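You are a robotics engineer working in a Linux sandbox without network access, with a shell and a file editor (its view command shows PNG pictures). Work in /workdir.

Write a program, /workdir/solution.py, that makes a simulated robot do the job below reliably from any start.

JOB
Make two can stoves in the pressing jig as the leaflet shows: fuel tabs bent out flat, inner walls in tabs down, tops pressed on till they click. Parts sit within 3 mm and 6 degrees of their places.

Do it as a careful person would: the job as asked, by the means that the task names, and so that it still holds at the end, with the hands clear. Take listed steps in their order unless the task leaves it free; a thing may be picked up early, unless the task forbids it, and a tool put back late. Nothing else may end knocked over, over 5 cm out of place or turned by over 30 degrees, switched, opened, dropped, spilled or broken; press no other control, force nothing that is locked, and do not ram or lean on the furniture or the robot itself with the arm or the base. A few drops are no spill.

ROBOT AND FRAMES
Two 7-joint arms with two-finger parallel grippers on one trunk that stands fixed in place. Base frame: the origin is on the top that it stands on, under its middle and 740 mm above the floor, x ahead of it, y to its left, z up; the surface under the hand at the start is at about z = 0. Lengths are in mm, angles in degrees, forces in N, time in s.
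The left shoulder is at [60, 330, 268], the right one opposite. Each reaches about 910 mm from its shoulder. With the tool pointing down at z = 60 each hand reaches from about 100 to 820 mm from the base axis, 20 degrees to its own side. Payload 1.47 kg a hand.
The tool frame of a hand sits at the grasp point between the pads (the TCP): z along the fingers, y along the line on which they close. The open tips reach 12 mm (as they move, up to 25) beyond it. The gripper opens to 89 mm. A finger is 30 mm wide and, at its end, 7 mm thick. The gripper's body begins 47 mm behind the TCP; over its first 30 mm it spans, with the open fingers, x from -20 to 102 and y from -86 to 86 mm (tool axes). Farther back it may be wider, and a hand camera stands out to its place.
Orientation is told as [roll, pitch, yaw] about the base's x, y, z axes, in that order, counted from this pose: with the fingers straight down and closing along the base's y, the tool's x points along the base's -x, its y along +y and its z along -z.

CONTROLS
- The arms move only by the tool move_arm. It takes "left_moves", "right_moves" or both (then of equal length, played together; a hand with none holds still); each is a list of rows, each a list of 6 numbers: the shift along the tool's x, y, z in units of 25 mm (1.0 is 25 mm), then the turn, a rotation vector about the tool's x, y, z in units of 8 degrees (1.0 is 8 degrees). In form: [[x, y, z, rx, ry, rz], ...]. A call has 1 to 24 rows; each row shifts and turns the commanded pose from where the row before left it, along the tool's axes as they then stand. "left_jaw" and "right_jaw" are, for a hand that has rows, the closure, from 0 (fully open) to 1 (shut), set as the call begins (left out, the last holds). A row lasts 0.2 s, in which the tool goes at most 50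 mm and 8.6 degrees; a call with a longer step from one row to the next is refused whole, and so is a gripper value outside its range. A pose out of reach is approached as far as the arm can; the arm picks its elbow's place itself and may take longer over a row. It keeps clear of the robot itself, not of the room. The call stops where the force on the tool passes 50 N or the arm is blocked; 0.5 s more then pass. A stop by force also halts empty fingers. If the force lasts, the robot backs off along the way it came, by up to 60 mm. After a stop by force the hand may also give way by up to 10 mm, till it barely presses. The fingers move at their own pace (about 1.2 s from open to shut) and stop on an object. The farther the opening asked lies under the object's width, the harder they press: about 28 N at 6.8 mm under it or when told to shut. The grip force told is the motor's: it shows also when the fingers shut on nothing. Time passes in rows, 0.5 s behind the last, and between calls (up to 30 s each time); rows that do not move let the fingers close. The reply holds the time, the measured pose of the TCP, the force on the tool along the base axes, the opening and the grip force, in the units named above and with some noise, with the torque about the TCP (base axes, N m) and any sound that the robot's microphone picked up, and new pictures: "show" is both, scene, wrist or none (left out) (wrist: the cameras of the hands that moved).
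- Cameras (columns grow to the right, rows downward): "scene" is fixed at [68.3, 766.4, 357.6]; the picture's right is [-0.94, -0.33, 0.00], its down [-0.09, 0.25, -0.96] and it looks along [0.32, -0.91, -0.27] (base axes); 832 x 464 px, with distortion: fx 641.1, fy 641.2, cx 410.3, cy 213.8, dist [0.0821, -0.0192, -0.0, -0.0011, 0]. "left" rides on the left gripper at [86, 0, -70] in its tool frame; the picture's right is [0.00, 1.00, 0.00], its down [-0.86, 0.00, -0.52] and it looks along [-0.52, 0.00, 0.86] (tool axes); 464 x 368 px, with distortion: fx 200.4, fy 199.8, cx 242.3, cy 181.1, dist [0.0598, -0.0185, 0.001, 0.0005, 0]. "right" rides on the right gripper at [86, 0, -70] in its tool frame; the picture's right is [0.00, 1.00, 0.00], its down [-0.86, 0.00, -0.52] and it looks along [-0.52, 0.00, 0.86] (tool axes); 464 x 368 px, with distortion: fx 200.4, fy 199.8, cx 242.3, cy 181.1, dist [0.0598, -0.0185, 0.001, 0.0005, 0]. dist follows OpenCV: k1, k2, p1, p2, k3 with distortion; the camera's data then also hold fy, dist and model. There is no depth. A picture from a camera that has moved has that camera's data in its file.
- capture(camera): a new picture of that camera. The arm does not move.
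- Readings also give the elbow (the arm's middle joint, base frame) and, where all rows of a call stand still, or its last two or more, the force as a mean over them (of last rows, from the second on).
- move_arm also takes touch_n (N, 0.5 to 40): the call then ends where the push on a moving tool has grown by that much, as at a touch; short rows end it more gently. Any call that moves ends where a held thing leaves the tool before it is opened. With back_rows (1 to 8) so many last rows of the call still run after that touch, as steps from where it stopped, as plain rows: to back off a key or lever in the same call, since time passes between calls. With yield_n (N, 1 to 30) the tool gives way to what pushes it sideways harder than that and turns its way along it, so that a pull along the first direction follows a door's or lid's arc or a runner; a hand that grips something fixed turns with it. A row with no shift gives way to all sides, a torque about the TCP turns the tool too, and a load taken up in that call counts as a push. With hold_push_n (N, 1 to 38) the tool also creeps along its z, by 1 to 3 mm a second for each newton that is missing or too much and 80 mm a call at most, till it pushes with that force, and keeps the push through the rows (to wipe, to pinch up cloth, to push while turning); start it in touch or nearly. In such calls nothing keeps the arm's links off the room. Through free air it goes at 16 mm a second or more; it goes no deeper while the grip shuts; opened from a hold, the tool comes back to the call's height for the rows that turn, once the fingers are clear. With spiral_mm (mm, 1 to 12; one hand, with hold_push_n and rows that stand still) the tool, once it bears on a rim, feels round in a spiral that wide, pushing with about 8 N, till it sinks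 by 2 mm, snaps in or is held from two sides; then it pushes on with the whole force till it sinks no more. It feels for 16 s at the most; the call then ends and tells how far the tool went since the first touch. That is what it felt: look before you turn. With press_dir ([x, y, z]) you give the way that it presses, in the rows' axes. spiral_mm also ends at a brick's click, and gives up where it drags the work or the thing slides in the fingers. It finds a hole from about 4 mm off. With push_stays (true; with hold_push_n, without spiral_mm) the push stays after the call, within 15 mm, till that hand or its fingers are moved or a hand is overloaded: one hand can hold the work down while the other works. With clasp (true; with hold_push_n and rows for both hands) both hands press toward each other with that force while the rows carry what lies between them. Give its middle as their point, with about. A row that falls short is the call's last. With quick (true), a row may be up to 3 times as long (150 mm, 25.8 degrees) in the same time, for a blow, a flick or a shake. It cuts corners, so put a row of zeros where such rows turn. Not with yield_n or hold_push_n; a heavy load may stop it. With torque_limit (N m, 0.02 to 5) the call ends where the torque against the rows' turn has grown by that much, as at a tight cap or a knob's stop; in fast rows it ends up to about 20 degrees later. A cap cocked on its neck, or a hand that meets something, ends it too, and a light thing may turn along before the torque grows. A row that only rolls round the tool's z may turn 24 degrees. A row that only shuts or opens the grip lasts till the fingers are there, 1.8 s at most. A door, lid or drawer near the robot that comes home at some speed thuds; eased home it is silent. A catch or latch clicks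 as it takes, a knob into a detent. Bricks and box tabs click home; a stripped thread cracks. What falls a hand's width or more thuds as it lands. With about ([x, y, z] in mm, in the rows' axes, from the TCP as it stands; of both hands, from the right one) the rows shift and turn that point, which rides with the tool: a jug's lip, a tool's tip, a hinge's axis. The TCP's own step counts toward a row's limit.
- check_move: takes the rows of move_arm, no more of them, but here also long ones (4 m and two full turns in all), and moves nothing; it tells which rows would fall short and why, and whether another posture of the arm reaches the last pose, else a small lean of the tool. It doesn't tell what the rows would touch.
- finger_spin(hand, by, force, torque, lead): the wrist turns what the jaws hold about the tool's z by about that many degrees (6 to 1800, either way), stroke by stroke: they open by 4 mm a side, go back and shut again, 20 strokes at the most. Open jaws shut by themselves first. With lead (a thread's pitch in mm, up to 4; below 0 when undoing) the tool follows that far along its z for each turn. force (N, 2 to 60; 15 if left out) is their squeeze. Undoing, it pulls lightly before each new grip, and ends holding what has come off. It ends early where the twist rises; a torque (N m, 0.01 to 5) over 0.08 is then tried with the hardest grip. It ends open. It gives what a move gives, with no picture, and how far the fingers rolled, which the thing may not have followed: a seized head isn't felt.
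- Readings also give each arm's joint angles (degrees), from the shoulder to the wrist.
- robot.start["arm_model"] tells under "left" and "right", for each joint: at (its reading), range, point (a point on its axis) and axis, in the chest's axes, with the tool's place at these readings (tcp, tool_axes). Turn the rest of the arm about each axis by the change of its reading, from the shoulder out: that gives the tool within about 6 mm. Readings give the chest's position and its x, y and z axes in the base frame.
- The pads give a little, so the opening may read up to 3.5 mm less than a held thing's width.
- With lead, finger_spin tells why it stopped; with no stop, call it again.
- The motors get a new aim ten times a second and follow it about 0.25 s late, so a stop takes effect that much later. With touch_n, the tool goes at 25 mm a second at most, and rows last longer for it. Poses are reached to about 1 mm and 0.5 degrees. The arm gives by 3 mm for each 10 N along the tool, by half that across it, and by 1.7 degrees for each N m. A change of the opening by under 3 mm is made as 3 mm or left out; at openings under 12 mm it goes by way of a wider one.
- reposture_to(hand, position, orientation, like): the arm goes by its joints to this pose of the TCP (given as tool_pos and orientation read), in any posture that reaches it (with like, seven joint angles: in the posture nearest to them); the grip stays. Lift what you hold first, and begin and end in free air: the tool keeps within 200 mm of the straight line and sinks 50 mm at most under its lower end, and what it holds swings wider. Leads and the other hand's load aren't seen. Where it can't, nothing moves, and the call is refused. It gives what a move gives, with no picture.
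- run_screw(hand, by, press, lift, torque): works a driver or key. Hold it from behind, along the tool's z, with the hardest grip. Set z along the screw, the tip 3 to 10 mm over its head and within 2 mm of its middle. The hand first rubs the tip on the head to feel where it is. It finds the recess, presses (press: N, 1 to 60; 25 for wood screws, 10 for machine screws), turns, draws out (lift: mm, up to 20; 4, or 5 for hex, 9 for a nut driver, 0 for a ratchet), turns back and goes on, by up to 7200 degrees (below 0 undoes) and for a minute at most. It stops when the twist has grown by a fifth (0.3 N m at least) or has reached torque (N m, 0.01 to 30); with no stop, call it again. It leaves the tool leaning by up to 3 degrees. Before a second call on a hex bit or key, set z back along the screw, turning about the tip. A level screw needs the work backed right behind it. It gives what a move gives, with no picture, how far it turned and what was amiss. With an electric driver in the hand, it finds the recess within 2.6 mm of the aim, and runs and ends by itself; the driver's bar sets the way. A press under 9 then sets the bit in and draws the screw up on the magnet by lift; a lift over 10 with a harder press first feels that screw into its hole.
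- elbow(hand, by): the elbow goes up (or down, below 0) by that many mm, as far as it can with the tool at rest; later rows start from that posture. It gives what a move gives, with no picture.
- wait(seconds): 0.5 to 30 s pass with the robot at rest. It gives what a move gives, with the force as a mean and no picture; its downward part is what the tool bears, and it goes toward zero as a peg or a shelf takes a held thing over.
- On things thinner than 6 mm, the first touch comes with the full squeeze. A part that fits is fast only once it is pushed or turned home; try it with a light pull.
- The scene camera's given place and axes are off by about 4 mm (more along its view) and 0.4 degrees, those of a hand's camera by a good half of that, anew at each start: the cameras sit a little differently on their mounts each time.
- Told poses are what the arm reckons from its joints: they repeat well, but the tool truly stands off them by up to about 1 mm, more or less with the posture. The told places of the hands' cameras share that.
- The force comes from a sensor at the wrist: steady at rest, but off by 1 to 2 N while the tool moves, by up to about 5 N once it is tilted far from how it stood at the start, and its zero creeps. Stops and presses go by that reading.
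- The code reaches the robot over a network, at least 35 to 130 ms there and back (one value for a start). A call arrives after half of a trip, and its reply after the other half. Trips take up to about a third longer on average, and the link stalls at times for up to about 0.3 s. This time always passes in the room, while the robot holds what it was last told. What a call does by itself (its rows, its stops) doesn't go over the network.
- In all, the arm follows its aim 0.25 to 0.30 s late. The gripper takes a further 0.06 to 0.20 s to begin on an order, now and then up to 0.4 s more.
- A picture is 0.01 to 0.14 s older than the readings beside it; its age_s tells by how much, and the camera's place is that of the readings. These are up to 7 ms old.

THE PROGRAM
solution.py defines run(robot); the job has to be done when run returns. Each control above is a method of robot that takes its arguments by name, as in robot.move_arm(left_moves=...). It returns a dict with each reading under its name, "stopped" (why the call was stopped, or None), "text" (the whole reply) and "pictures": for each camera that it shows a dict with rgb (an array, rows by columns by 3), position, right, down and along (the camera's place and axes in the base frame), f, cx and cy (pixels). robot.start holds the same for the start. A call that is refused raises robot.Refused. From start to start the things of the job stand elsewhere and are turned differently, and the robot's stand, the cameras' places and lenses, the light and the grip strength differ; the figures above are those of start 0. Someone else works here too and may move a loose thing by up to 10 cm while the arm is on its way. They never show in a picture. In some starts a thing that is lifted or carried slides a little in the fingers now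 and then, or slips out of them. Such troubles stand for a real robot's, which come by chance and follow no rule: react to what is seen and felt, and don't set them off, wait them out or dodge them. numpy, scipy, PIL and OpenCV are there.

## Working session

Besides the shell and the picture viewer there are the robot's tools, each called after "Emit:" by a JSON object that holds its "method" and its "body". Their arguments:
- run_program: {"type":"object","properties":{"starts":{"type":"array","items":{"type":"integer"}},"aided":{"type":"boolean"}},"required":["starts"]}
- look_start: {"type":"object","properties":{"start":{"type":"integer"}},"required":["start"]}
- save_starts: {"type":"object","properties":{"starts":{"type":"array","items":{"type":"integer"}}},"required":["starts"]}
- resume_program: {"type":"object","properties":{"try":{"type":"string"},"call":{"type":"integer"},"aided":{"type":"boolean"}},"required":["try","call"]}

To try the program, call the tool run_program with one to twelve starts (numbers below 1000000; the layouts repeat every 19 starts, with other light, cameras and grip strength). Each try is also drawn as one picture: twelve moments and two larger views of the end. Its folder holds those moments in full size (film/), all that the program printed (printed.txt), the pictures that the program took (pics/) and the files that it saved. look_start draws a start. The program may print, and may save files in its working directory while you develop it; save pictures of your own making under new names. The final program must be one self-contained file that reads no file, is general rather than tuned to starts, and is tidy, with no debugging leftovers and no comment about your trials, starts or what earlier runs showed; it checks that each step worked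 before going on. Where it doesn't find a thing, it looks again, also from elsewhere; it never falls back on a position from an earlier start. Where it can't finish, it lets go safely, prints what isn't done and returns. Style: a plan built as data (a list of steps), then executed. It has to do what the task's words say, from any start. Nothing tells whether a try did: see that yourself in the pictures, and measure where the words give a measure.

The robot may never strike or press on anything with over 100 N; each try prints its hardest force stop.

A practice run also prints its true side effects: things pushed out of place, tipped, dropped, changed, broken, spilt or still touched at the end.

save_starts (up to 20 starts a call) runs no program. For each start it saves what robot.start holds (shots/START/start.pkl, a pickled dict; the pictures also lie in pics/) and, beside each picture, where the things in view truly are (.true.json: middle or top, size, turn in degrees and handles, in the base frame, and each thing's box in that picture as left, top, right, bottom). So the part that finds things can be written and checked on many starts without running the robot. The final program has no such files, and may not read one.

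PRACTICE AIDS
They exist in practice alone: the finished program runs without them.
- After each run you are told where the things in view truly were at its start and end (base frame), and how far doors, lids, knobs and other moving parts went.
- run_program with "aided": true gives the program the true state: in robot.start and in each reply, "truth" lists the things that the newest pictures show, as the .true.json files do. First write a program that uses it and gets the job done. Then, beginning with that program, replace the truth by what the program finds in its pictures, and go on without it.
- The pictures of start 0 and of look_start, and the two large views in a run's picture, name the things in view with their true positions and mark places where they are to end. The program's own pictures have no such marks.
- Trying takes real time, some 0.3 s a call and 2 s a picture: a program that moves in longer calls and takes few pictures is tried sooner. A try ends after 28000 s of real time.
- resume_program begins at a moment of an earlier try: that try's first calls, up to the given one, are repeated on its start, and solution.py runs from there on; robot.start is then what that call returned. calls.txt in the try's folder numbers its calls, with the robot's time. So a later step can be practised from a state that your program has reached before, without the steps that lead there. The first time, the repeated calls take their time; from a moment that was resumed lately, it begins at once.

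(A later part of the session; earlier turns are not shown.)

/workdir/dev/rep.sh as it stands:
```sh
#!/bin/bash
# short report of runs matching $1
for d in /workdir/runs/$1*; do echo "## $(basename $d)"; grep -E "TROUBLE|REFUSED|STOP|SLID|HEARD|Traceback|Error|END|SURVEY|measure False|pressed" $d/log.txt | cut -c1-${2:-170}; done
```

Emit:
{"method": "run_program", "body": {"starts": [4,0,5,12], "aided": true}}

```text
start 4: the program crashed; ended at 2145 s after 1668 calls; force stops 0; side effects: none; picture: runs/029_start4/film.png
truly, at the start (base frame, mm): green can bottom middle [442.0, -112.0, 23.0], turned 80.0 degrees; green inner wall middle [209.0, 252.0, 27.0], turned 16.0 degrees; yellow can bottom middle [441.0, 137.0, 23.0], turned 67.0 degrees; yellow inner wall middle [194.0, -169.0, 27.0], turned -66.0 degrees; green can top middle [311.0, 379.0, 27.0], turned -54.0 degrees; yellow can top middle [335.0, -255.0, 27.0], turned -90.0 degrees; pressing jig middle [335.0, 45.0, 24.0], turned -90.0 degrees; checked dish towel middle [636.0, 502.0, 24.0], its own corners [[645.0, 370.0, 1.0], [587.0, 469.0, 1.0], [707.0, 618.0, 1.0], [689.0, 461.0, 14.0]], 19% lying open; stove leaflet middle [604.0, 52.0, 133.0], turned -89.0 degrees; stove making board middle [335.0, 45.0, 15.0], turned -90.0 degrees
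truly, at the end (base frame, mm): green can bottom middle [344.0, 112.0, 43.0], turned 81.0 degrees; green inner wall middle [344.0, 112.0, 48.0], turned -127.0 degrees; yellow can bottom middle [344.0, -20.0, 43.0], turned 51.0 degrees; green can top middle [344.0, 112.0, 57.0], turned -115.0 degrees; yellow can top middle [344.0, -20.0, 57.0], turned -60.0 degrees; green camp t-shirt middle [596.0, -385.0, 35.0], its own corners (two of the hem, then the upper outer ends) [[677.0, -390.0, 2.0], [601.0, -408.0, 1.0], [580.0, -286.0, 1.0], [657.0, -458.0, 3.0]], the middle of its top edge [504.0, -333.0, 2.0], 17% lying open; checked dish towel middle [636.0, 502.0, 24.0], its own corners [[645.0, 370.0, 1.0], [587.0, 469.0, 1.0], [707.0, 618.0, 1.0], [689.0, 461.0, 14.0]], 19% lying open
truly, parts that move: one dot green fuel tab turns from 0 (shut) to 90 (open) degrees: 25 at the start, 25 to 89 on the way, 89 at the end; two dot green fuel tab turns from 0 (shut) to 90 (open) degrees: 25 at the start, 24.8 to 84.7 on the way, 84.7 at the end; two dot yellow fuel tab turns from 0 (shut) to 90 (open) degrees: 25 at the start, 25 to 89.2 on the way, 89.2 at the end; one dot yellow fuel tab turns from 0 (shut) to 90 (open) degrees: 25 at the start, 25 to 85.1 on the way, 85.1 at the end; three dot green fuel tab turns from 0 (shut) to 90 (open) degrees: 25 at the start, 25 to 89.3 on the way, 89.2 at the end; three dot yellow fuel tab turns from 0 (shut) to 90 (open) degrees: 25 at the start, 24.6 to 84.9 on the way, 84.9 at the end
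Trouble at 'turn the green wall tabs down': the fingers met something on their way to the green wall
Trouble at 'turn the green wall tabs down': the fingers met something on their way to the green wall
Trouble at 'bend tab 3 of the green wall flat': the jig's top did not meet the tab
Trouble at 'bend tab 3 of the green wall flat': the jig's top did not meet the tab
Trouble at 'bend tab 2 of the yellow wall flat': the jig's top did not meet the tab
Trouble at 'bend tab 2 of the yellow wall flat': the jig's top did not meet the tab
Traceback (most recent call last):
  File "solution.py", line 1540, in <lambda>
    if owner is None: old=globals()[name]; globals()[name]=lambda *a,**k:f(old,*a,**k)
                                                                         ~^^^^^^^^^^^^
  File "solution.py", line 1616, in _
    finally: pickle.dump(DEV['views'],open('views.pkl','wb')); L('END',time.process_time(),time.time()-T0)
             ~~~~~~~~~~~^^^^^^^^^^^^^^^^^^^^^^^^^^^^^^^^^^^^^
_pickle.PicklingError: Can't pickle <class '<run_path>.Arm'>: import of module '<run_path>' failed

start 0: the program crashed; ended at 1804 s after 1368 calls; force stops 0; side effects: none; picture: runs/029_start0/film.png
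truly, at the start (base frame, mm): green can bottom middle [449.0, -75.0, 23.0], turned -59.0 degrees; green inner wall middle [201.0, 151.0, 27.0], turned -97.0 degrees; yellow can bottom middle [443.0, 27.0, 23.0], turned 94.0 degrees; yellow inner wall middle [170.0, -256.0, 23.0], turned 69.0 degrees; green can top middle [352.0, 288.0, 27.0], turned -124.0 degrees; yellow can top middle [335.0, -355.0, 27.0], turned -90.0 degrees; pressing jig middle [335.0, -55.0, 24.0], turned -90.0 degrees; stove making board middle [335.0, -55.0, 15.0], turned -90.0 degrees; stove leaflet middle [610.0, -55.0, 133.0], turned -90.0 degrees; three dot green fuel tab middle [206.0, 130.0, 42.0], turned to 25.0 degrees (shut 0.0, open 90.0); checked dish towel middle [636.0, 402.0, 24.0], its own corners [[645.0, 270.0, 1.0], [587.0, 369.0, 1.0], [707.0, 518.0, 1.0], [688.0, 362.0, 14.0]], 19% lying open
truly, at the end (base frame, mm): green can bottom middle [337.0, 12.0, 43.0], turned -61.0 degrees; green inner wall middle [337.0, 12.0, 48.0], turned 169.0 degrees; yellow can bottom middle [336.0, -120.0, 43.0], turned 109.0 degrees; yellow inner wall middle [336.0, -120.0, 48.0], turned -89.0 degrees; green can top middle [337.0, 12.0, 57.0], turned 115.0 degrees; yellow can top middle [336.0, -120.0, 57.0], turned -90.0 degrees; green camp t-shirt middle [596.0, -485.0, 35.0], its own corners (two of the hem, then the upper outer ends) [[677.0, -489.0, 2.0], [601.0, -508.0, 1.0], [580.0, -386.0, 1.0], [657.0, -558.0, 3.0]], the middle of its top edge [504.0, -432.0, 2.0], 17% lying open; checked dish towel middle [636.0, 402.0, 24.0], its own corners [[645.0, 270.0, 1.0], [587.0, 369.0, 1.0], [707.0, 518.0, 1.0], [688.0, 362.0, 14.0]], 19% lying open
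truly, parts that move: three dot green fuel tab turns from 0 (shut) to 90 (open) degrees: 25 at the start, 25 to 89.1 on the way, 89.1 at the end; two dot green fuel tab turns from 0 (shut) to 90 (open) degrees: 25 at the start, 24.7 to 86.4 on the way, 86.4 at the end; two dot yellow fuel tab turns from 0 (shut) to 90 (open) degrees: 25 at the start, 25 to 89.5 on the way, 89.5 at the end; one dot yellow fuel tab turns from 0 (shut) to 90 (open) degrees: 25 at the start, 25 to 89.2 on the way, 89.2 at the end; three dot yellow fuel tab turns from 0 (shut) to 90 (open) degrees: 25 at the start, 25 to 85.2 on the way, 85.2 at the end; one dot green fuel tab turns from 0 (shut) to 90 (open) degrees: 25 at the start, 25 to 89 on the way, 89 at the end
Trouble at 'bend tab 3 of the green wall flat': the jig's top did not meet the tab
Traceback (most recent call last):
  File "solution.py", line 1540, in <lambda>
    if owner is None: old=globals()[name]; globals()[name]=lambda *a,**k:f(old,*a,**k)
                                                                         ~^^^^^^^^^^^^
  File "solution.py", line 1616, in _
    finally: pickle.dump(DEV['views'],open('views.pkl','wb')); L('END',time.process_time(),time.time()-T0)
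             ~~~~~~~~~~~^^^^^^^^^^^^^^^^^^^^^^^^^^^^^^^^^^^^^
_pickle.PicklingError: Can't pickle <class '<run_path>.Arm'>: import of module '<run_path>' failed

start 5: the program crashed; ended at 1749 s after 1323 calls; force stops 0; side effects: none; picture: runs/029_start5/film.png
truly, at the start (base frame, mm): green can bottom middle [398.0, -53.0, 23.0], turned 162.0 degrees; green inner wall middle [150.0, 186.0, 27.0], turned -72.0 degrees; yellow can bottom middle [319.0, 171.0, 23.0], turned -14.0 degrees; yellow inner wall middle [125.0, -198.0, 24.0], turned 132.0 degrees; green can top middle [264.0, 321.0, 27.0], turned 37.0 degrees; yellow can top middle [285.0, -305.0, 27.0], turned -90.0 degrees; stove leaflet middle [555.0, -37.0, 133.0], turned -88.0 degrees; pressing jig middle [285.0, -5.0, 24.0], turned -90.0 degrees; stove making board middle [285.0, -5.0, 15.0], turned -90.0 degrees; three dot green fuel tab middle [164.0, 169.0, 42.0], turned to 25.0 degrees (shut 0.0, open 90.0); checked dish towel middle [586.0, 452.0, 24.0], its own corners [[595.0, 320.0, 1.0], [537.0, 419.0, 1.0], [657.0, 568.0, 1.0], [638.0, 411.0, 14.0]], 19% lying open; one dot yellow fuel tab middle [122.0, -220.0, 39.0], turned to 25.0 degrees (shut 0.0, open 90.0)
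truly, at the end (base frame, mm): green can bottom middle [270.0, 61.0, 43.0], turned 161.0 degrees; green inner wall middle [270.0, 61.0, 48.0], turned -155.0 degrees; yellow can bottom middle [271.0, -70.0, 43.0], turned -74.0 degrees; yellow inner wall middle [271.0, -71.0, 48.0], turned -25.0 degrees; green can top middle [270.0, 61.0, 57.0], turned 38.0 degrees; green camp t-shirt middle [546.0, -435.0, 35.0], its own corners (two of the hem, then the upper outer ends) [[627.0, -439.0, 2.0], [551.0, -458.0, 1.0], [530.0, -336.0, 1.0], [607.0, -508.0, 3.0]], the middle of its top edge [454.0, -383.0, 2.0], 17% lying open; checked dish towel middle [586.0, 452.0, 24.0], its own corners [[595.0, 320.0, 1.0], [537.0, 419.0, 1.0], [657.0, 568.0, 1.0], [638.0, 411.0, 14.0]], 19% lying open
truly, parts that move: three dot green fuel tab turns from 0 (shut) to 90 (open) degrees: 25 at the start, 25 to 89.7 on the way, 89.7 at the end; one dot yellow fuel tab turns from 0 (shut) to 90 (open) degrees: 25 at the start, 25 to 86 on the way, 86 at the end; two dot green fuel tab turns from 0 (shut) to 90 (open) degrees: 25 at the start, 25 to 89.3 on the way, 89.3 at the end; three dot yellow fuel tab turns from 0 (shut) to 90 (open) degrees: 25 at the start, 25 to 89.6 on the way, 89.6 at the end; two dot yellow fuel tab turns from 0 (shut) to 90 (open) degrees: 25 at the start, 25 to 85.2 on the way, 85.2 at the end; one dot green fuel tab turns from 0 (shut) to 90 (open) degrees: 25 at the start, 25 to 89.4 on the way, 89.4 at the end
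Trouble at 'seat the green bottom in its well': the green bottom is no longer where it was
Traceback (most recent call last):
  File "solution.py", line 1540, in <lambda>
    if owner is None: old=globals()[name]; globals()[name]=lambda *a,**k:f(old,*a,**k)
                                                                         ~^^^^^^^^^^^^
  File "solution.py", line 1616, in _
    finally: pickle.dump(DEV['views'],open('views.pkl','wb')); L('END',time.process_time(),time.time()-T0)
             ~~~~~~~~~~~^^^^^^^^^^^^^^^^^^^^^^^^^^^^^^^^^^^^^
_pickle.PicklingError: Can't pickle <class '<run_path>.Arm'>: import of module '<run_path>' failed

start 12: the program crashed; ended at 1534 s after 1236 calls; force stops 0; side effects: none; picture: runs/029_start12/film.png
truly, at the start (base frame, mm): green can bottom middle [331.0, -137.0, 23.0], turned 175.0 degrees; green inner wall middle [214.0, 222.0, 27.0], turned -21.0 degrees; yellow can bottom middle [436.0, 86.0, 23.0], turned 85.0 degrees; yellow inner wall middle [226.0, -138.0, 27.0], turned 169.0 degrees; green can top middle [300.0, 364.0, 27.0], turned -32.0 degrees; yellow can top middle [335.0, -255.0, 27.0], turned -90.0 degrees; stove leaflet middle [609.0, 14.0, 133.0], turned -89.0 degrees; pressing jig middle [335.0, 45.0, 24.0], turned -90.0 degrees; stove making board middle [335.0, 45.0, 15.0], turned -90.0 degrees; checked dish towel middle [636.0, 502.0, 24.0], its own corners [[645.0, 370.0, 1.0], [587.0, 469.0, 1.0], [707.0, 618.0, 1.0], [689.0, 461.0, 14.0]], 19% lying open; green camp t-shirt middle [596.0, -385.0, 35.0], its own corners (two of the hem, then the upper outer ends) [[677.0, -390.0, 2.0], [601.0, -408.0, 1.0], [580.0, -286.0, 1.0], [657.0, -458.0, 3.0]], the middle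 of its top edge [504.0, -333.0, 2.0], 17% lying open
truly, at the end (base frame, mm): green can bottom middle [337.0, 109.0, 43.0], turned -125.0 degrees; green inner wall middle [427.0, -163.0, 27.0], turned -38.0 degrees; yellow can bottom middle [336.0, -20.0, 43.0], turned 65.0 degrees; yellow inner wall middle [398.0, 256.0, 27.0], turned 6.0 degrees; green can top middle [300.0, 364.0, 27.0], turned -32.0 degrees; yellow can top middle [335.0, -255.0, 27.0], turned -90.0 degrees; green camp t-shirt middle [596.0, -385.0, 35.0], its own corners (two of the hem, then the upper outer ends) [[677.0, -390.0, 2.0], [601.0, -408.0, 1.0], [580.0, -286.0, 1.0], [657.0, -458.0, 3.0]], the middle of its top edge [504.0, -333.0, 2.0], 17% lying open; checked dish towel middle [636.0, 502.0, 24.0], its own corners [[645.0, 370.0, 1.0], [587.0, 469.0, 1.0], [707.0, 618.0, 1.0], [689.0, 461.0, 14.0]], 19% lying open
truly, parts that move: one dot green fuel tab turns from 0 (shut) to 90 (open) degrees: 25 at the start, 25 to 89.3 on the way, 89.3 at the end; two dot green fuel tab turns from 0 (shut) to 90 (open) degrees: 25 at the start, 24.8 to 89 on the way, 87.8 at the end; three dot yellow fuel tab turns from 0 (shut) to 90 (open) degrees: 25 at the start, 25 to 84.2 on the way, 84.2 at the end; two dot yellow fuel tab turns from 0 (shut) to 90 (open) degrees: 25 at the start, 24.8 to 84 on the way, 84 at the end; one dot yellow fuel tab turns from 0 (shut) to 90 (open) degrees: 25 at the start, 25 to 89.4 on the way, 89.4 at the end; three dot green fuel tab turns from 0 (shut) to 90 (open) degrees: 25 at the start, 25 to 89.2 on the way, 89.2 at the end
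Trouble at 'bend tab 2 of the green wall flat': the jig's top did not meet the tab
Trouble at 'bend tab 1 of the yellow wall flat': the jig's top did not meet the tab
Trouble at 'put the green wall into its bottom': the right arm was stopped on its way
Trouble at 'put the green wall into its bottom': the right arm was stopped on its way
Trouble at 'put the green wall into its bottom': the right arm was stopped on its way
Trouble at 'put the green wall into its bottom': the right arm was stopped on its way
Not done: put the green wall into its bottom; put the yellow wall into its bottom; put the green top on; press the green top till it clicks; put the yellow top on; press the yellow top till it clicks
Traceback (most recent call last):
  File "solution.py", line 1540, in <lambda>
    if owner is None: old=globals()[name]; globals()[name]=lambda *a,**k:f(old,*a,**k)
                                                                         ~^^^^^^^^^^^^
  File "solution.py", line 1616, in _
    finally: pickle.dump(DEV['views'],open('views.pkl','wb')); L('END',time.process_time(),time.time()-T0)
             ~~~~~~~~~~~^^^^^^^^^^^^^^^^^^^^^^^^^^^^^^^^^^^^^
_pickle.PicklingError: Can't pickle <class '<run_path>.Arm'>: import of module '<run_path>' failed
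```

```bash
/workdir/dev/rep.sh 029
```

```text
## 029_start0
[0] SURVEY
[224] SLID [-1.8  0.   1.6] 0.0deg yellow bottom at [ 337.1 -119.8   90. ] tilt 0.2 | err [ 2.1  0.2 -2. ] true tilt 0
[272] pressed 5.7
[421] SLID [ 1.3  0.  -1.2] 0.0deg green wall at [ 395.8 -265.9   53. ] tilt 180.0 | err [0.8 0.1 0. ] true tilt 179 az err -2 tabs [25.0, 89.1, 25.0]
[519] SLID [ 0.4  0.  -1.7] 0.0deg green wall at [ 394.7 -265.3   53.9] tilt 179.8 | err [-0.3  0.7  0.9] true tilt 179 az err -1 tabs [89.0, 89.1, 25.0]
[599] TROUBLE the jig's top did not meet the tab
[1040] SLID [ 1.7  0.  -2. ] 0.0deg yellow wall at [398.3 155.1  53.7] tilt 179.9 | err [ 0.3 -1.9  1.7] true tilt 180 az err 4 tabs [89.2, 85.2, 89.5]
[1258] HEARD snap
[1264] pressed 16.5
[1351] HEARD snap
[1355] pressed 12.2
## 029_start12
[0] SURVEY
[205] pressed 5.4
[243] SLID [-1.9  0.   0.7] 0.0deg yellow bottom at [338.7 -20.2  90.6] tilt 0.2 | err [ 3.7 -0.2 -0.4] true tilt 0
[300] REFUSED reposture_to left [404.7  60.7 209.8] [  2.3  28.5   0.  128.1  81.6 108.9  77.8] it found no way there; nothing moved
[300] REFUSED reposture_to left [404.7  58.9 218.6] [  5.5  10.3   0.  132.5  74.6  89.2  97.6] it found no way there; nothing moved
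[300] REFUSED reposture_to left [398.5  63.3 215.4] [  1.9  17.5   0.  138.   85.9 100.1  51.6] it found no way there; nothing moved
[312] SLID [ 3.8 -0.  -1.4] 0.0deg green wall at [ 399.9 -166.5   54. ] tilt 179.9 | err [ 0.9 -0.5 -0. ] true tilt 180 az err -0 tabs [25.0, 25.0, 25.0]
[346] SLID [ 3.3  0.  -3.2] 0.0deg green wall at [417.3  48.9  93. ] tilt 151.9 | err [ 0.3  0.9 -0. ] true tilt 152 az err 6 tabs [25.0, 25.0, 25.0]
[505] TROUBLE the jig's top did not meet the tab
[509] SLID [ 2.   0.  -4.1] 0.0deg green wall at [ 395.  -162.9   56.4] tilt 179.9 | err [ 1.   1.1 -0.6] true tilt 179 az err -1 tabs [89.3, 25.0, 24.8]
[545] SLID [ 3.3  0.  -4.6] 0.0deg green wall at [252.4  49.8  94.1] tilt 151.9 | err [0.4 1.8 0.1] true tilt 152 az err -5 tabs [89.3, 25.0, 24.8]
[612] SLID [ 3.8  0.  -1. ] 0.0deg green wall at [ 393.5 -160.4   53. ] tilt 179.8 | err [0.5 1.6 1. ] true tilt 180 az err -0 tabs [89.3, 25.0, 88.3]
[646] SLID [ 2.4 -0.  -0.3] 0.0deg green wall at [254.2  49.3  90.2] tilt 152.1 | err [0.2 2.3 0.2] true tilt 152 az err 2 tabs [89.3, 25.0, 87.8]
[832] TROUBLE the jig's top did not meet the tab
[870] SLID [-3.   0.  -1.3] 0.0deg yellow wall at [258.2  50.2  91. ] tilt 151.9 | err [1.2 0.2 1. ] true tilt 152 az err -7 tabs [25.0, 25.0, 24.8]
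[948] SLID [-0.8  0.  -2.3] 0.0deg yellow wall at [399.  256.8  54.2] tilt 179.8 | err [1.  0.8 1.2] true tilt 176 az err -6 tabs [25.0, 25.0, 84.0]
[1171] measure False green wall at [ 393.1 -165.2   26.3] tilt 180.0 | err [-33.9  -2.2  -0.7] true tilt 180 az err 47 tabs [89.3, 89.2, 87.8] 
[1171] SURVEY
[1187] STOP reposture_to stopped (right hand): the arm was blocked (hand on something outside); the commanded pose is now the measured one [88.9, 88.9]
[1187] TROUBLE the right arm was stopped on its way
[1187] SURVEY
[1202] STOP reposture_to stopped (right hand): the arm was blocked (hand on something outside); the commanded pose is now the measured one [88.9, 88.9]
[1202] TROUBLE the right arm was stopped on its way
[1202] SURVEY
[1217] TROUBLE the right arm was stopped on its way
[1217] SURVEY
[1232] TROUBLE the right arm was stopped on its way
## 029_start4
[0] SURVEY
[221] SLID [-1.8 -0.   1.3] 0.0deg yellow bottom at [337.6 -19.1  90.2] tilt 0.1 | err [ 2.6 -0.1 -1.8] true tilt 0
[267] pressed 5.0
[300] STOP move_arm stopped in row 6 (left hand): the force on the tool changed by as much as was asked; the commanded pose now lies on the row's line, as far along as th
[300] TROUBLE the fingers met something on their way to the green wall
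[319] STOP move_arm stopped in row 6 (left hand): the force on the tool changed by as much as was asked; the commanded pose now lies on the row's line, as far along as th
[319] TROUBLE the fingers met something on their way to the green wall
[342] REFUSED reposture_to left [408.8  60.1 220.9] [  6.7  13.7   0.  123.9  65.8  92.1 102.8] it found no way there; nothing moved
[637] TROUBLE the jig's top did not meet the tab
[710] TROUBLE the jig's top did not meet the tab
[868] SLID [ 2.1 -0.  -0.3] 0.0deg yellow wall at [401.4 254.   52.1] tilt 179.9 | err [-0.6 -2.   1.1] true tilt 180 az err 1 tabs [25.0, 25.0, 25.0]
[1054] TROUBLE the jig's top did not meet the tab
[1058] SLID [ 1.7  0.  -1.1] 0.0deg yellow wall at [404.7 254.2  53.4] tilt 179.8 | err [-0.3 -1.8  0.4] true tilt 179 az err 4 tabs [25.0, 24.8, 89.2]
[1132] TROUBLE the jig's top did not meet the tab
[1136] SLID [ 1.7  0.  -1.5] 0.0deg yellow wall at [405.2 254.   53.2] tilt 180.0 | err [ 0.2 -2.   1.2] true tilt 180 az err 1 tabs [25.0, 24.6, 89.2]
[1553] HEARD snap
[1559] pressed 20.5
[1648] HEARD snap
[1653] pressed 14.6
## 029_start5
[0] SURVEY
[149] TROUBLE the green bottom is no longer where it was
[161] measure False green bottom at [398.  -52.7  22.5] tilt 0.0 | err [ 17.  -58.7  -0.5] true tilt 0 
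[161] SURVEY
[324] REFUSED reposture_to left [399.1  63.3 216.6] [  1.8  17.3   0.  137.9  85.7  99.9  51.9] it found no way there; nothing moved
[324] REFUSED reposture_to left [405.8  58.3 219.2] [  5.6  10.4   0.  132.1  74.4  89.3  97.9] it found no way there; nothing moved
[1198] HEARD snap
[1204] pressed 19.7
[1300] HEARD snap
[1307] pressed 22.7
```

```bash
cd /workdir/dev; wc -l src/*.py hooks.py; cat hooks.py; cat src/a_base.py
```

```text
  153 src/a_base.py
  299 src/b_arm.py
  197 src/c_sight.py
  205 src/d_parts.py
  167 src/e_cell.py
  338 src/f_moves.py
  157 src/g_steps.py
   94 hooks.py
 1610 total
# ---- dev hooks ----
import pickle, time, sys, traceback
np.set_printoptions(precision=1, suppress=True, linewidth=200)
T0=time.time(); LOG=open('log.txt','w',buffering=1); DEV={'truth':{},'views':[],'n':0,'step':'','cell':None,'fresh':set()}
def L(*a): print(f"[{DEV['n']}]",*a,file=LOG)
NAME={'bottom':'can bottom','top':'can top','wall':'inner wall'}
def tru(part): return DEV['truth'].get(f'{part.colour} {NAME[part.kind]}')
def tabs(part): return [t['now'] for n,t in sorted(DEV['truth'].items()) if part.colour in n and 'tab' in n] if part.kind=='wall' else ''
def cmp(part):
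    t=tru(part)
    s=f"{part} at {part.middle} tilt {angle_between(part.axis,UP):.1f}"
    if not t: return s
    s+=f" | err {part.middle-t['centre']} true tilt {t['tilt']}"+('' if t['name'] in DEV['fresh'] else ' STALE')
    if part.kind=='wall' and abs(part.axis[2])>.8: s+=f" az err {(bearing(part.axes[:,0])-t['yaw']+98.6*np.sign(part.axis[2])+60)%120-60:.0f} tabs {tabs(part)}"
    return s
def wrap(owner,name):
    def deco(f):
        if owner is None: old=globals()[name]; globals()[name]=lambda *a,**k:f(old,*a,**k)
        else: old=getattr(owner,name); setattr(owner,name,lambda *a,**k:f(old,*a,**k))
    return deco
class Spy:
    def __init__(s,r): s.r=r; s.start=r.start; s.Refused=r.Refused
    def __getattr__(s,name):
        def f(**kw):
            try: rep=getattr(s.r,name)(**kw)
            except s.Refused as e: L('REFUSED',name,kw.get('hand'),np.array(kw.get('position',0)),np.array(kw.get('like',0)),e); raise
            DEV['n']+=1
            if rep.get('truth'):
                DEV['fresh']={t['name'] for t in rep['truth']}
                for t in rep['truth']: DEV['truth'][t['name']]=t
            if rep.get('stopped'): L('STOP',name,rep['stopped'],[rep[h+'_width'] for h in('left','right')])
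            if rep.get('heard'): L('HEARD',rep['heard'])
            return rep
        return f
@wrap(View,'__init__')
def _(old,s,pic,arm,pose,opening):
    old(s,pic,arm,pose,opening); c=arm.cell; s.n=DEV['n']
    DEV['views'].append({'n':DEV['n'],'jpg':cv2.imencode('.png',pic['rgb'])[1],'pic':{k:v for k,v in pic.items() if k!='rgb'},'arm':arm.name,'pose':pose,'opening':opening,'step':DEV['step'],'truth':dict(DEV['truth']),'fresh':DEV['fresh'],
      'mount':arm.mount_error,'wood':arm.wood_tint,'jig':c.jig and (c.jig.middle,c.jig.yaw,c.jig.green_side),'held':arm.held and str(arm.held),'parts':{k:dict(vars(p)) for k,p in c.parts.items()}})
@wrap(Jig,'refit')
def _(old,s,views,*a,**k):
    m=s.middle; r=old(s,views,*a,**k); t=DEV['truth'].get('pressing jig')
    L('jig',r,len(views),views[0].arm.name,'shift',(s.middle-m)[:2],'err',t and (s.middle-t['centre'])[:2],f'yaw {s.yaw:.2f}',views[0].arm.mount_error if k.get('calibrate') else ''); return r
@wrap(Part,'refit')
def _(old,s,views,*a,**k):
    r=old(s,views,*a,**k)
    if not(a and a[0]==(3,2,2)): L(f'  refit {len(views)} found {r:.2f}',cmp(s))
    return r
@wrap(Cell,'recognise')
def _(old,s,place): r=old(s,place); L('recognise',place,r and cmp(r)); return r
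@wrap(Cell,'measure')
def _(old,s,p,*a):
    r=old(s,p,*a); x=''
    if r and p.kind=='wall': x=[p.tab_signs(r,an)[::40].round(2).tolist() for an in(25,60,90)]
    L('measure',bool(r),cmp(p),x); return r
@wrap(Cell,'survey')
def _(old,s): L('SURVEY'); return old(s)
@wrap(Arm,'take_hold')
def _(old,s,p): old(s,p); L('hold',s.name,str(p),s.opening(),'rpy',tool_angles(s.aim[1]),p.in_tool[0],s.reading('joint angles'))
@wrap(Arm,'nudge')
def _(old,s,sh):
    at,f=old(s,sh); L('   nudge',sh,'at',at,'F',f,'M',(s.reading('moment')*1000).round(),s.held and s.held.middle); return at,f
@wrap(None,'check_hold')
def _(old,arm):
    a=arm.held.in_tool; v=old(arm); b=arm.held.in_tool
    if a is not b: L('SLID',b[0]-a[0],f'{angle_between(a[1][:,2],b[1][:,2]):.1f}deg',cmp(arm.held))
    return v
@wrap(None,'open_tab')
def _(old,arm,e): r=old(arm,e); L(f'over {r:.1f}'); return r
@wrap(None,'press')
def _(old,*a,**k): r=old(*a,**k); L(f'pressed {r:.1f}'); return r
@wrap(None,'press_tab')
def _(old,arm,e,over,rim): r=old(arm,e,over,rim); L(f'press_tab over {over:.1f} rim {rim:.1f} depth {rim-r:.1f}'); return r
@wrap(None,'touch_with_rim')
def _(old,*a): r=old(*a); L(f'rim {r:.1f}'); return r
@wrap(None,'hold_over')
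def _(old,arm,m): old(arm,m); L('held over',arm.held.middle,'last seen',tru(arm.held) and tru(arm.held)['centre'])
@wrap(Arm,'picture')
def _(old,s):
    v=old(s)
    if s.held: L('pic with',cmp(s.held))
    return v
def _step(words,f):
    def g(cell,*a):
        DEV['step']=words; L('=====',words,cell.readings['clock'])
        try: return f(cell,*a)
        except Trouble as e: L('TROUBLE',e); raise
    return g
PLAN=[(w,_step(w,f),*a) for w,f,*a in PLAN]
@wrap(None,'run')
def _(old,robot):
    try: old(Spy(robot))
    except Exception: L(traceback.format_exc()); raise
    finally: pickle.dump(DEV['views'],open('views.pkl','wb')); L('END',time.process_time(),time.time()-T0)
"""Makes two can stoves in the pressing jig.

The hand cameras find the jig and the parts by fitting their outlines. Each inner wall is turned
over by passing it from hand to hand, and its tabs are bent on an edge of the jig.
Lengths are in mm, angles in degrees and forces in N.
"""
from copy import copy
from dataclasses import dataclass, replace
from functools import cached_property

import cv2
import numpy as np
from scipy.spatial.transform import Rotation

EX, EY, UP = np.eye(3)
COLOURS = ("green", "yellow")

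# The board and what is fixed on it, about the middle of the jig, x away from the robot.
BOARD_Z, BOARD_HALF = 9.0, (150.0, 370.0)
JIG_Z, JIG_HALF = 39.0, (55.0, 125.0)
WELL_Z, WELL_Y, WELL_RADIUS = 29.0, 65.0, 30.3
LABEL_X, LABEL_HALF = -44.0, (7.0, 22.0)
POST_Z, POST_X, POST_Y, POST_RADIUS = 29.0, -70.0, 190.0, 18.0
RAIL_Z, RAIL_X = 29.0, 142.0
TABLE_HALF = 575.0
LEAFLET_X, LEAFLET_Z, LEAFLET_SLOPE = 165.0, 270.0, 0.72

# The robot's own posts, as (x, y, radius, height).
COLUMNS = ((60.0, 330.0, 68.0, 340.0), (60.0, -330.0, 68.0, 340.0), (0.0, 0.0, 45.0, 900.0))
FOREARM_ROOM = 120.0

# A hand camera's place, and its right, down and viewing directions as columns, in the tool's axes.
CAMERA_IN_TOOL = np.array([86.0, 0.0, -70.0])
CAMERA_AXES = np.array([[0.0, -0.856, -0.517], [1.0, 0.0, 0.0], [0.0, -0.517, 0.856]])
FULL_OPENING, SQUEEZE = 89.0, 15.0
CRUISE_Z = 100.0

APPROACH = 50.0
ATTEMPTS = 4

# The heights of the parts' middles in a finished stove, and how the wall is held to bend a tab.
SEAT_Z = {"bottom": 42.5, "wall": 48.0, "top": 57.0}
BOTTOM_RIM_Z, DOME_HEIGHT, LID_DEPTH = 56.0, 9.3, 4.4
BENDING_DEPTH, BENDING_LEAN = 25.0, 28.0

SURVEY_PLACES = (((380, 400), (290, 280), (400, 150), (280, 20)), ((300, 440), (400, 300), (260, 170), (400, 40)))
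LEAST_MATCH, LEAST_OUTLINE = 100.0, 0.42
MAP_CELL = 4
TINTS = {"green": np.array([-0.45, 0.25]), "yellow": np.array([0.12, 0.7]),
         "metal": np.array([-0.22, -0.2]), "orange": np.array([0.14, 0.16])}


class Trouble(Exception):
    """A step did not work out."""


class NoWay(Trouble):
    """An arm cannot get to a pose."""


def unit(v):
    return v / np.maximum(np.linalg.norm(v, axis=-1, keepdims=True), 1e-9)


def ramp(x, low, high):
    return np.clip((x - low) / (high - low), 0, 1)


def heading(degrees):
    a = np.radians(degrees)
    return np.stack([np.cos(a), np.sin(a), np.zeros_like(a)], -1)


def bearing(v):
    return float(np.degrees(np.arctan2(v[1], v[0])))


def angle_between(a, b):
    return float(np.degrees(np.arccos(np.clip(unit(a) @ unit(b), -1, 1))))


def level(p, z=0.0):
    return np.array([p[0], p[1], z], float)


def turn(axis, degrees):
    return Rotation.from_rotvec(unit(np.asarray(axis, float)) * np.radians(degrees)[..., None]).as_matrix()


def swing(a, b):
    """The smallest turn that takes the direction a to the direction b."""
    return turn(np.cross(a, b) + 1e-9 * np.roll(a, 1), angle_between(a, b))


def frame(z, x):
    """Axes with the given z, and x as near to the given one as can be."""
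    z = unit(np.asarray(z, float))
    x = unit(x - z * np.sum(x * z, -1, keepdims=True))
    return np.stack([x, np.cross(z, x), z], -1)


def grid(*ranges):
    """All combinations of the given values, as one flat array for each."""
    return [values.ravel() for values in np.meshgrid(*ranges, indexing="ij")]


def tool_axes(yaw, pitch=0.0, roll=0.0):
    angles = np.stack(np.broadcast_arrays(roll, pitch, yaw), -1)
    return Rotation.from_euler("xyz", angles, degrees=True).as_matrix() * [-1, 1, -1]


def tool_angles(axes):
    return Rotation.from_matrix(axes * [-1, 1, -1]).as_euler("xyz", degrees=True)


def reach_of_tips(opening):
    """How far the finger tips stand out beyond the TCP."""
    return float(np.interp(opening, [0, 15, 30, 43, 57, 70, 89], [24.5, 25.1, 24.9, 23.7, 21.6, 18.9, 12.1]))


def hand_points(opening):
    """Points on the outside of the fingers, the gripper and its camera, in the tool's axes."""
    tip, half = reach_of_tips(opening), opening / 2
    points = [(x, side * (half + out), tip - back)
              for back in (0, 7, 14, 22, 30, 38) for out in (0, 8 + 0.22 * back)
              for x in (-15, -7.5, 0, 7.5, 15) for side in (-1, 1)]
    points += [(x, side * y, z) for y, z in ((half + 30, tip - 50), (half + 42, -47), (86, -77))
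               for x in (-20, 20) for side in (-1, 1)]
    points += [(x, y, z) for x in (-42, 42) for y in (-42, 42) for z in (-77, -150, -260)]
    points += [(x, y, z) for x in (70, 106) for y in (-22, 22) for z in (-50, -95)]
    return np.array(points, float)


def finger_pieces(opening):
    """Convex pieces that hold the fingers and their links, in the tool's axes."""
    tip, half = reach_of_tips(opening), opening / 2
    pad = [(x, half + out, tip - back) for x in (-16, 16) for out, back in ((-1, -1), (8, -1), (-1, 44), (17, 44))]
    link = [(x, y, z) for x in (-18, 18) for y, z in ((half, tip - 40), (half + 30, tip - 42), (half + 48, -40), (5, -47))]
    return [np.array(piece) * [1, side, 1] for piece in (pad, link) for side in (-1, 1)]


def box_distance(p, low, high):
    d = np.maximum(np.asarray(low) - p, p - np.asarray(high))
    return np.linalg.norm(np.maximum(d, 0), axis=-1) + np.minimum(d.max(-1), 0)


def cylinder_distance(p, foot, axis, radius, height):
    along = (p - foot) @ axis
    side = np.linalg.norm(p - foot - along[..., None] * axis, axis=-1) - radius
    end = np.maximum(-along, along - height)
    return np.hypot(np.maximum(side, 0), np.maximum(end, 0)) + np.minimum(np.maximum(side, end), 0)
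```

```bash
cd /workdir/dev; cat src/b_arm.py
```

```text
def give_way(force):
    """The level shift that takes a sideways force off the tool."""
    return unit(level(force)) * np.clip((np.linalg.norm(force[:2]) - 0.5) * 0.4, 0, 1.2)


class Chain:
    """An arm's kinematics, for many postures at once."""

    def __init__(self, model, chest, side):
        self.side, self.chest = side, np.array(chest, float)
        self.at, self.range = np.array(model["at"]), np.array(model["range"])
        self.points, self.axes = np.array(model["point"]), unit(np.array(model["axis"]))
        self.tcp, self.tool = np.array(model["tcp"]), np.array(model["tool_axes"]).T

    def forward(self, q):
        R, t = np.tile(np.eye(3), (len(q), 1, 1)), np.tile(self.chest, (len(q), 1))
        axes, points = [], []
        for i, (axis, point) in enumerate(zip(self.axes, self.points)):
            axes.append(R @ axis)
            points.append(R @ point + t)
            R = R @ Rotation.from_rotvec(np.radians(q[:, i] - self.at[i])[:, None] * axis).as_matrix()
            t = points[-1] - R @ point
        return R @ self.tcp + t, R @ self.tool, np.stack(axes, 1), np.stack(points, 1)

    def solve(self, p, R):
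        """Elbow-up postures for tool poses, and how many degrees each keeps from the joints' ends."""
        p, R = np.reshape(p, (-1, 3)), np.reshape(R, (-1, 3, 3))
        wrist = p - 150 * R[:, :, 2] - self.points[0]
        q = np.tile([0.0, 0, 0, 120, 0, 70, 0], (len(p), 1))
        q[:, 0] = -self.side * np.degrees(np.arctan2(wrist[:, 1], wrist[:, 0]))
        for i in range(36):
            P, Q, axes, points = self.forward(q)
            if i in (0, 4):
                twist = np.swapaxes(Q, 1, 2) @ R
                spin = np.degrees(np.arctan2(twist[:, 1, 0] - twist[:, 0, 1], twist[:, 0, 0] + twist[:, 1, 1]))
                q[:, 6] += spin * np.sign(self.axes[6] @ self.tool[:, 2])
                continue
            error = np.hstack([(p - P) / 300, Rotation.from_matrix(R @ np.swapaxes(Q, 1, 2)).as_rotvec()])
            J = np.concatenate([np.cross(axes, P[:, None] - points) / 300, axes], 2)
            J[:, 2] = 0
            step = (J @ np.linalg.solve(np.swapaxes(J, 1, 2) @ J + 1e-4 * np.eye(6), error[..., None]))[..., 0]
            q += np.degrees(step * np.minimum(1, 0.4 / (np.abs(step).max(1, keepdims=True) + 1e-9)))
        q = (q + 180) % 360 - 180
        margin = np.minimum(q - self.range[:, 0], self.range[:, 1] - q).min(1)
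        forearm = points[:, 3, None, :2] + np.linspace(0, 1, 8)[:, None] * (points[:, 5] - points[:, 3])[:, None, :2]
        margin = np.minimum(margin, (np.linalg.norm(forearm, axis=-1).min(1) - FOREARM_ROOM) / 2)
        return q, np.where(np.linalg.norm(error, axis=1) < 0.01, margin, -180.0)


@dataclass
class Viewpoints:
    p: np.ndarray
    R: np.ndarray
    q: np.ndarray
    toward: np.ndarray
    worth: np.ndarray


class Arm:
    """One arm with its gripper and camera. It keeps track of the pose it was last told."""

    def __init__(self, cell, name):
        self.cell, self.name, self.side = cell, name, 1 if name == "left" else -1
        start = cell.robot.start
        self.chain = Chain(start["arm_model"][name], start["chest position"], self.side)
        self.aim, self.parking = self.pose(), np.array([320.0, self.side * 480.0, 330.0])
        self.mount_error = np.zeros(6)
        self.wood_tint = np.zeros(2)
        self.force_zero = np.zeros(3)
        self.held = None

    def reading(self, key):
        return np.array(self.cell.readings[f"{self.name}_{key}"], float)

    def pose(self):
        roll, pitch, yaw = self.reading("orientation")
        return self.reading("tool_pos"), tool_axes(yaw, pitch, roll)

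    def opening(self):
        return float(self.reading("width"))

    def rows_to(self, p, R, step):
        p0, R0 = self.aim
        twist = Rotation.from_matrix(R0.T @ R).as_rotvec()
        n = int(np.ceil(max(np.linalg.norm(p - p0) / step, np.degrees(np.linalg.norm(twist)) / 7, 1)))
        rows = []
        for i in range(n):
            now = R0 @ Rotation.from_rotvec(twist * i / n).as_matrix()
            rows.append(np.r_[now.T @ (p - p0) / 25, np.degrees(twist) / 8] / n)
        return [row.tolist() for row in rows]

    def move(self, p, R=None, step=35.0, rest=0, touch=None):
        """Goes in a straight line, by step mm a row. Tells whether it got there unstopped."""
        R = self.aim[1] if R is None else R
        rows = self.rows_to(p, R, step) + [[0.0] * 6] * rest
        options = {"touch_n": touch} if touch else {}
        self.aim = np.array(p, float), R
        while rows:
            count = 24 if len(rows) >= 24 + rest else max(len(rows) - rest, 0) if len(rows) > 24 else 24
            reply = self.cell.call("move_arm", **{f"{self.name}_moves": rows[:count]}, **options)
            rows = rows[count:]
            if reply["stopped"]:
                self.aim = self.pose()
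                return False
        at, axes = self.pose()
        give = 3 + np.linalg.norm(self.force()) / 1.5
        if np.linalg.norm(at - p) > give or np.degrees(Rotation.from_matrix(axes.T @ R).magnitude()) > 3:
            self.aim = at, axes
            return False
        return True

    def settle(self, p, R=None, touch=None):
        """Goes to a pose in free air and takes out what error is left."""
        R = self.aim[1] if R is None else R
        if not self.move(p, R, 15.0, 2, touch) and touch:
            return False
        for _ in range(2):
            if np.linalg.norm(self.pose()[0] - p) > 0.45:
                self.aim = self.pose()[0], self.aim[1]
                self.move(p, R, 15.0, 2)
        return np.linalg.norm(self.pose()[0] - p) < 2

    def force(self):
        key = "mean force" if f"{self.name}_mean force" in self.cell.readings else "contact_force"
        return self.reading(key) - self.force_zero

    def tare(self):
        if f"{self.name}_mean force" not in self.cell.readings:
            self.move(self.aim[0], rest=2)
        self.force_zero = self.force_zero + self.force()

    def nudge(self, shift):
        """A small step. Gives the place reached and the force on the tool there."""
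        self.move(self.aim[0] + shift, step=2.0, rest=2)
        return self.pose()[0], self.force()

    def set_jaws(self, opening):
        closure = float(np.clip(1 - opening / FULL_OPENING, 0, 1))
        self.cell.call("move_arm", **{f"{self.name}_moves": [[0.0] * 6], f"{self.name}_jaw": closure})
        return self.opening()

    def joint_way(self, q):
        """How far the joints have to turn to these postures."""
        return np.abs(q - self.reading("joint angles")).max(-1)

    def outline(self, opening):
        """Points on the hand and on what it holds, in the tool's axes."""
        points = hand_points(opening)
        if self.held is None:
            return points
        middle, axes = self.held.in_tool
        return np.vstack([points, middle + self.held.shape.rings(12).reshape(-1, 3) @ axes.T])

    def pose_for(self, middle, axes):
        """The tool pose that gives the held part this pose."""
        R = axes @ self.held.in_tool[1].T
        return middle - R @ self.held.in_tool[0], R

    def take_hold(self, part):
        opening = self.set_jaws(part.shape.width - SQUEEZE)
        if abs(opening - part.shape.width) > 3.5:
            self.set_jaws(part.shape.width + 14)
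            raise Trouble(f"the fingers shut to {opening:.0f} mm, not on the {part}")
        for other in self.cell.parts.values():
            other.fresh = False
        self.held = part
        self.note_hold(part.middle, part.axes)

    def note_hold(self, middle, axes):
        """Notes how the part sits in the fingers, which centre it and square it up."""
        p, R = self.pose()
        axes = R.T @ axes
        self.held.in_tool = (middle - p) @ R * [1, 0, 1], swing(axes[:, 2], axes[:, 2] * [1, 0, 1]) @ axes
        self.follow_hold()

    def let_go(self, gap=14.0):
        part, self.held = self.held, None
        self.set_jaws(part.shape.width + gap)

    def follow_hold(self):
        """Moves the held part along with the tool, and notices when it is gone."""
        part, (p, R) = self.held, self.pose()
        part.middle, part.axes = p + R @ part.in_tool[0], R @ part.in_tool[1]
        if self.opening() < part.shape.width - 6:
            self.held, self.aim, part.lost = None, (p, R), True
            raise Trouble(f"the {part} slipped out of the fingers")

    def feel_down(self, lowest, force, step=0.8):
        """Lowers the tool to a height, giving way sideways. Tells whether this force stopped it earlier."""
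        for _ in range(int((self.pose()[0][2] - lowest + force) / step) + 8):
            felt = self.force()
            if felt[2] >= force or self.pose()[0][2] <= lowest:
                break
            self.nudge(give_way(felt) - step * UP)
        return self.force()[2] >= force

    def raised(self, p, R):
        """The places over these poses at which the hand passes over everything on the board."""
        lowest = p[..., 2] + (R[..., 2, :] @ self.outline(self.opening()).T).min(-1)
        return p + np.maximum(CRUISE_Z - lowest, 0)[..., None] * UP

    def ease(self, *poses):
        """How well the arm takes these lists of poses one after the other, and the first postures."""
        solved = [self.chain.solve(p, R) for p, R in poses]
        margin = np.min([m for _, m in solved], 0)
        for (a, _), (b, _) in zip(solved, solved[1:]):
            margin[np.abs(a - b).max(1) > 100] = -180
        return margin, solved[0][0]

    def travel(self, p, R, depth=0):
        """Goes by the joints to a pose in free air, by way of higher poses where that is safer."""
        q, margin = self.chain.solve(p, R)
        if margin[0] < 0:
            raise NoWay(f"the {self.name} arm cannot reach a pose")
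        share = np.linspace(0, 1, 21)[:, None]
        way, axes = self.chain.forward(self.reading("joint angles") * (1 - share) + q * share)[:2]
        outline = self.outline(self.opening())
        room = self.cell.room(self, way, axes, outline)
        if depth < 2 and room[2:-2].min() < min(25, room[0] - 4, room[-1] - 4):
            middle = (way[0] + p) / 2
            vias = np.array([middle + [out, 0, up] for up in (40, 90, 150) for out in (0, 50, 110)])
            via_axes = np.tile(axes[10], (len(vias), 1, 1))
            worth = np.minimum(self.cell.room(self, vias, via_axes, outline), 70)
            worth[self.chain.solve(vias, via_axes)[1] < 3] = -np.inf
            if worth.max() > room[2:-2].min():
                self.travel(vias[np.argmax(worth)], axes[10], depth + 1)
                return self.travel(p, R, depth + 1)
        reply = self.cell.call("reposture_to", hand=self.name, position=np.asarray(p, float).tolist(),
                               orientation=tool_angles(R).tolist(), like=q[0].tolist())
        self.aim = np.array(p, float), R
        if reply["stopped"] or np.linalg.norm(self.pose()[0] - p) > 5:
            self.aim = self.pose()
            raise Trouble(f"the {self.name} arm was stopped on its way")

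    def rise(self):
        above = self.raised(*self.aim)
        if above[2] > self.aim[0][2] + 3:
            self.move(above)

    def go(self, p, R):
        """Goes up, across and down to a pose in free air."""
        self.cell.make_way(self)
        self.rise()
        self.travel(self.raised(p, R), R)
        if not self.move(p, R, rest=2):
            raise NoWay(f"the {self.name} arm fell short of a pose")

    def parked(self):
        return bool(np.linalg.norm(self.aim[0] - self.parking) < 10)

    def park(self):
        if not self.parked():
            self.rise()
            self.travel(self.parking, tool_axes(self.side * 90))

    def viewpoints(self, target, distance, asides=(-0.75, -0.4, 0, 0.4, 0.75)):
        """Tool poses that show a point aslant, and out of the hand's own shadow."""
        yaw, pitch, aside, far = grid(np.arange(0, 360, 20), (5, 20, 40), asides, (distance, distance + 35))
        R = tool_axes(yaw, pitch)
        ray = unit(np.stack([aside, np.full_like(aside, -0.25), np.ones_like(aside)], -1)) @ CAMERA_AXES.T
        toward = -(R @ ray[..., None])[..., 0]
        p = target + far[:, None] * toward - R @ CAMERA_IN_TOOL
        margin, q = self.ease((self.raised(p, R), R), (p, R))
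        sight = target + np.linspace(50, distance, 5)[:, None] * toward[:, None]
        usable = (margin > 6) & (self.cell.room(self, p, R, self.outline(FULL_OPENING)) > 14)
        usable &= self.cell.distance(sight, self).min(1) > 5
        light = np.linalg.norm((p - 100 * R[:, :, 2] - target)[:, :2], axis=1)
        slant = np.degrees(np.arccos(toward[:, 2]))
        worth = np.minimum(light, 140) / 4 - np.abs(slant - 36) - (far - distance) / 4 + np.minimum(margin, 25) / 5
        return Viewpoints(p[usable], R[usable], q[usable], toward[usable], worth[usable])

    def look_at(self, target, count=3, distance=135, all_round=False):
        """Takes pictures of a point from well different sides; all round, with the hand turned too."""
        self.cell.make_way(self)
        if self.opening() < FULL_OPENING - 5:
            self.rise()
            self.set_jaws(FULL_OPENING)
        options = self.viewpoints(target, distance, (0,)) if all_round else self.viewpoints(target, distance)
        apart, views = np.full(len(options.p), 55.0), []
        for _ in range(count + 5):
            if len(views) == count or not np.isfinite(options.worth).any():
                break
            best = int(np.argmax(options.worth + apart - self.joint_way(options.q) / (200 if all_round else 25)))
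            try:
                self.go(options.p[best], options.R[best])
            except NoWay:
                options.worth[np.abs(options.q - options.q[best]).max(1) < 25] = -np.inf
                continue
            views.append(self.picture())
            sides = options.R[:, :, 1] if all_round else options.toward
            angles = np.degrees(np.arccos(np.clip(sides @ sides[best], -1, 1)))
            apart = np.minimum(apart, angles * (0.6 if all_round else 1))
        return views

    def picture(self):
        reply = self.cell.call("capture", camera=self.name)
        return View(reply["pictures"][self.name], self, self.pose(), self.opening())
```

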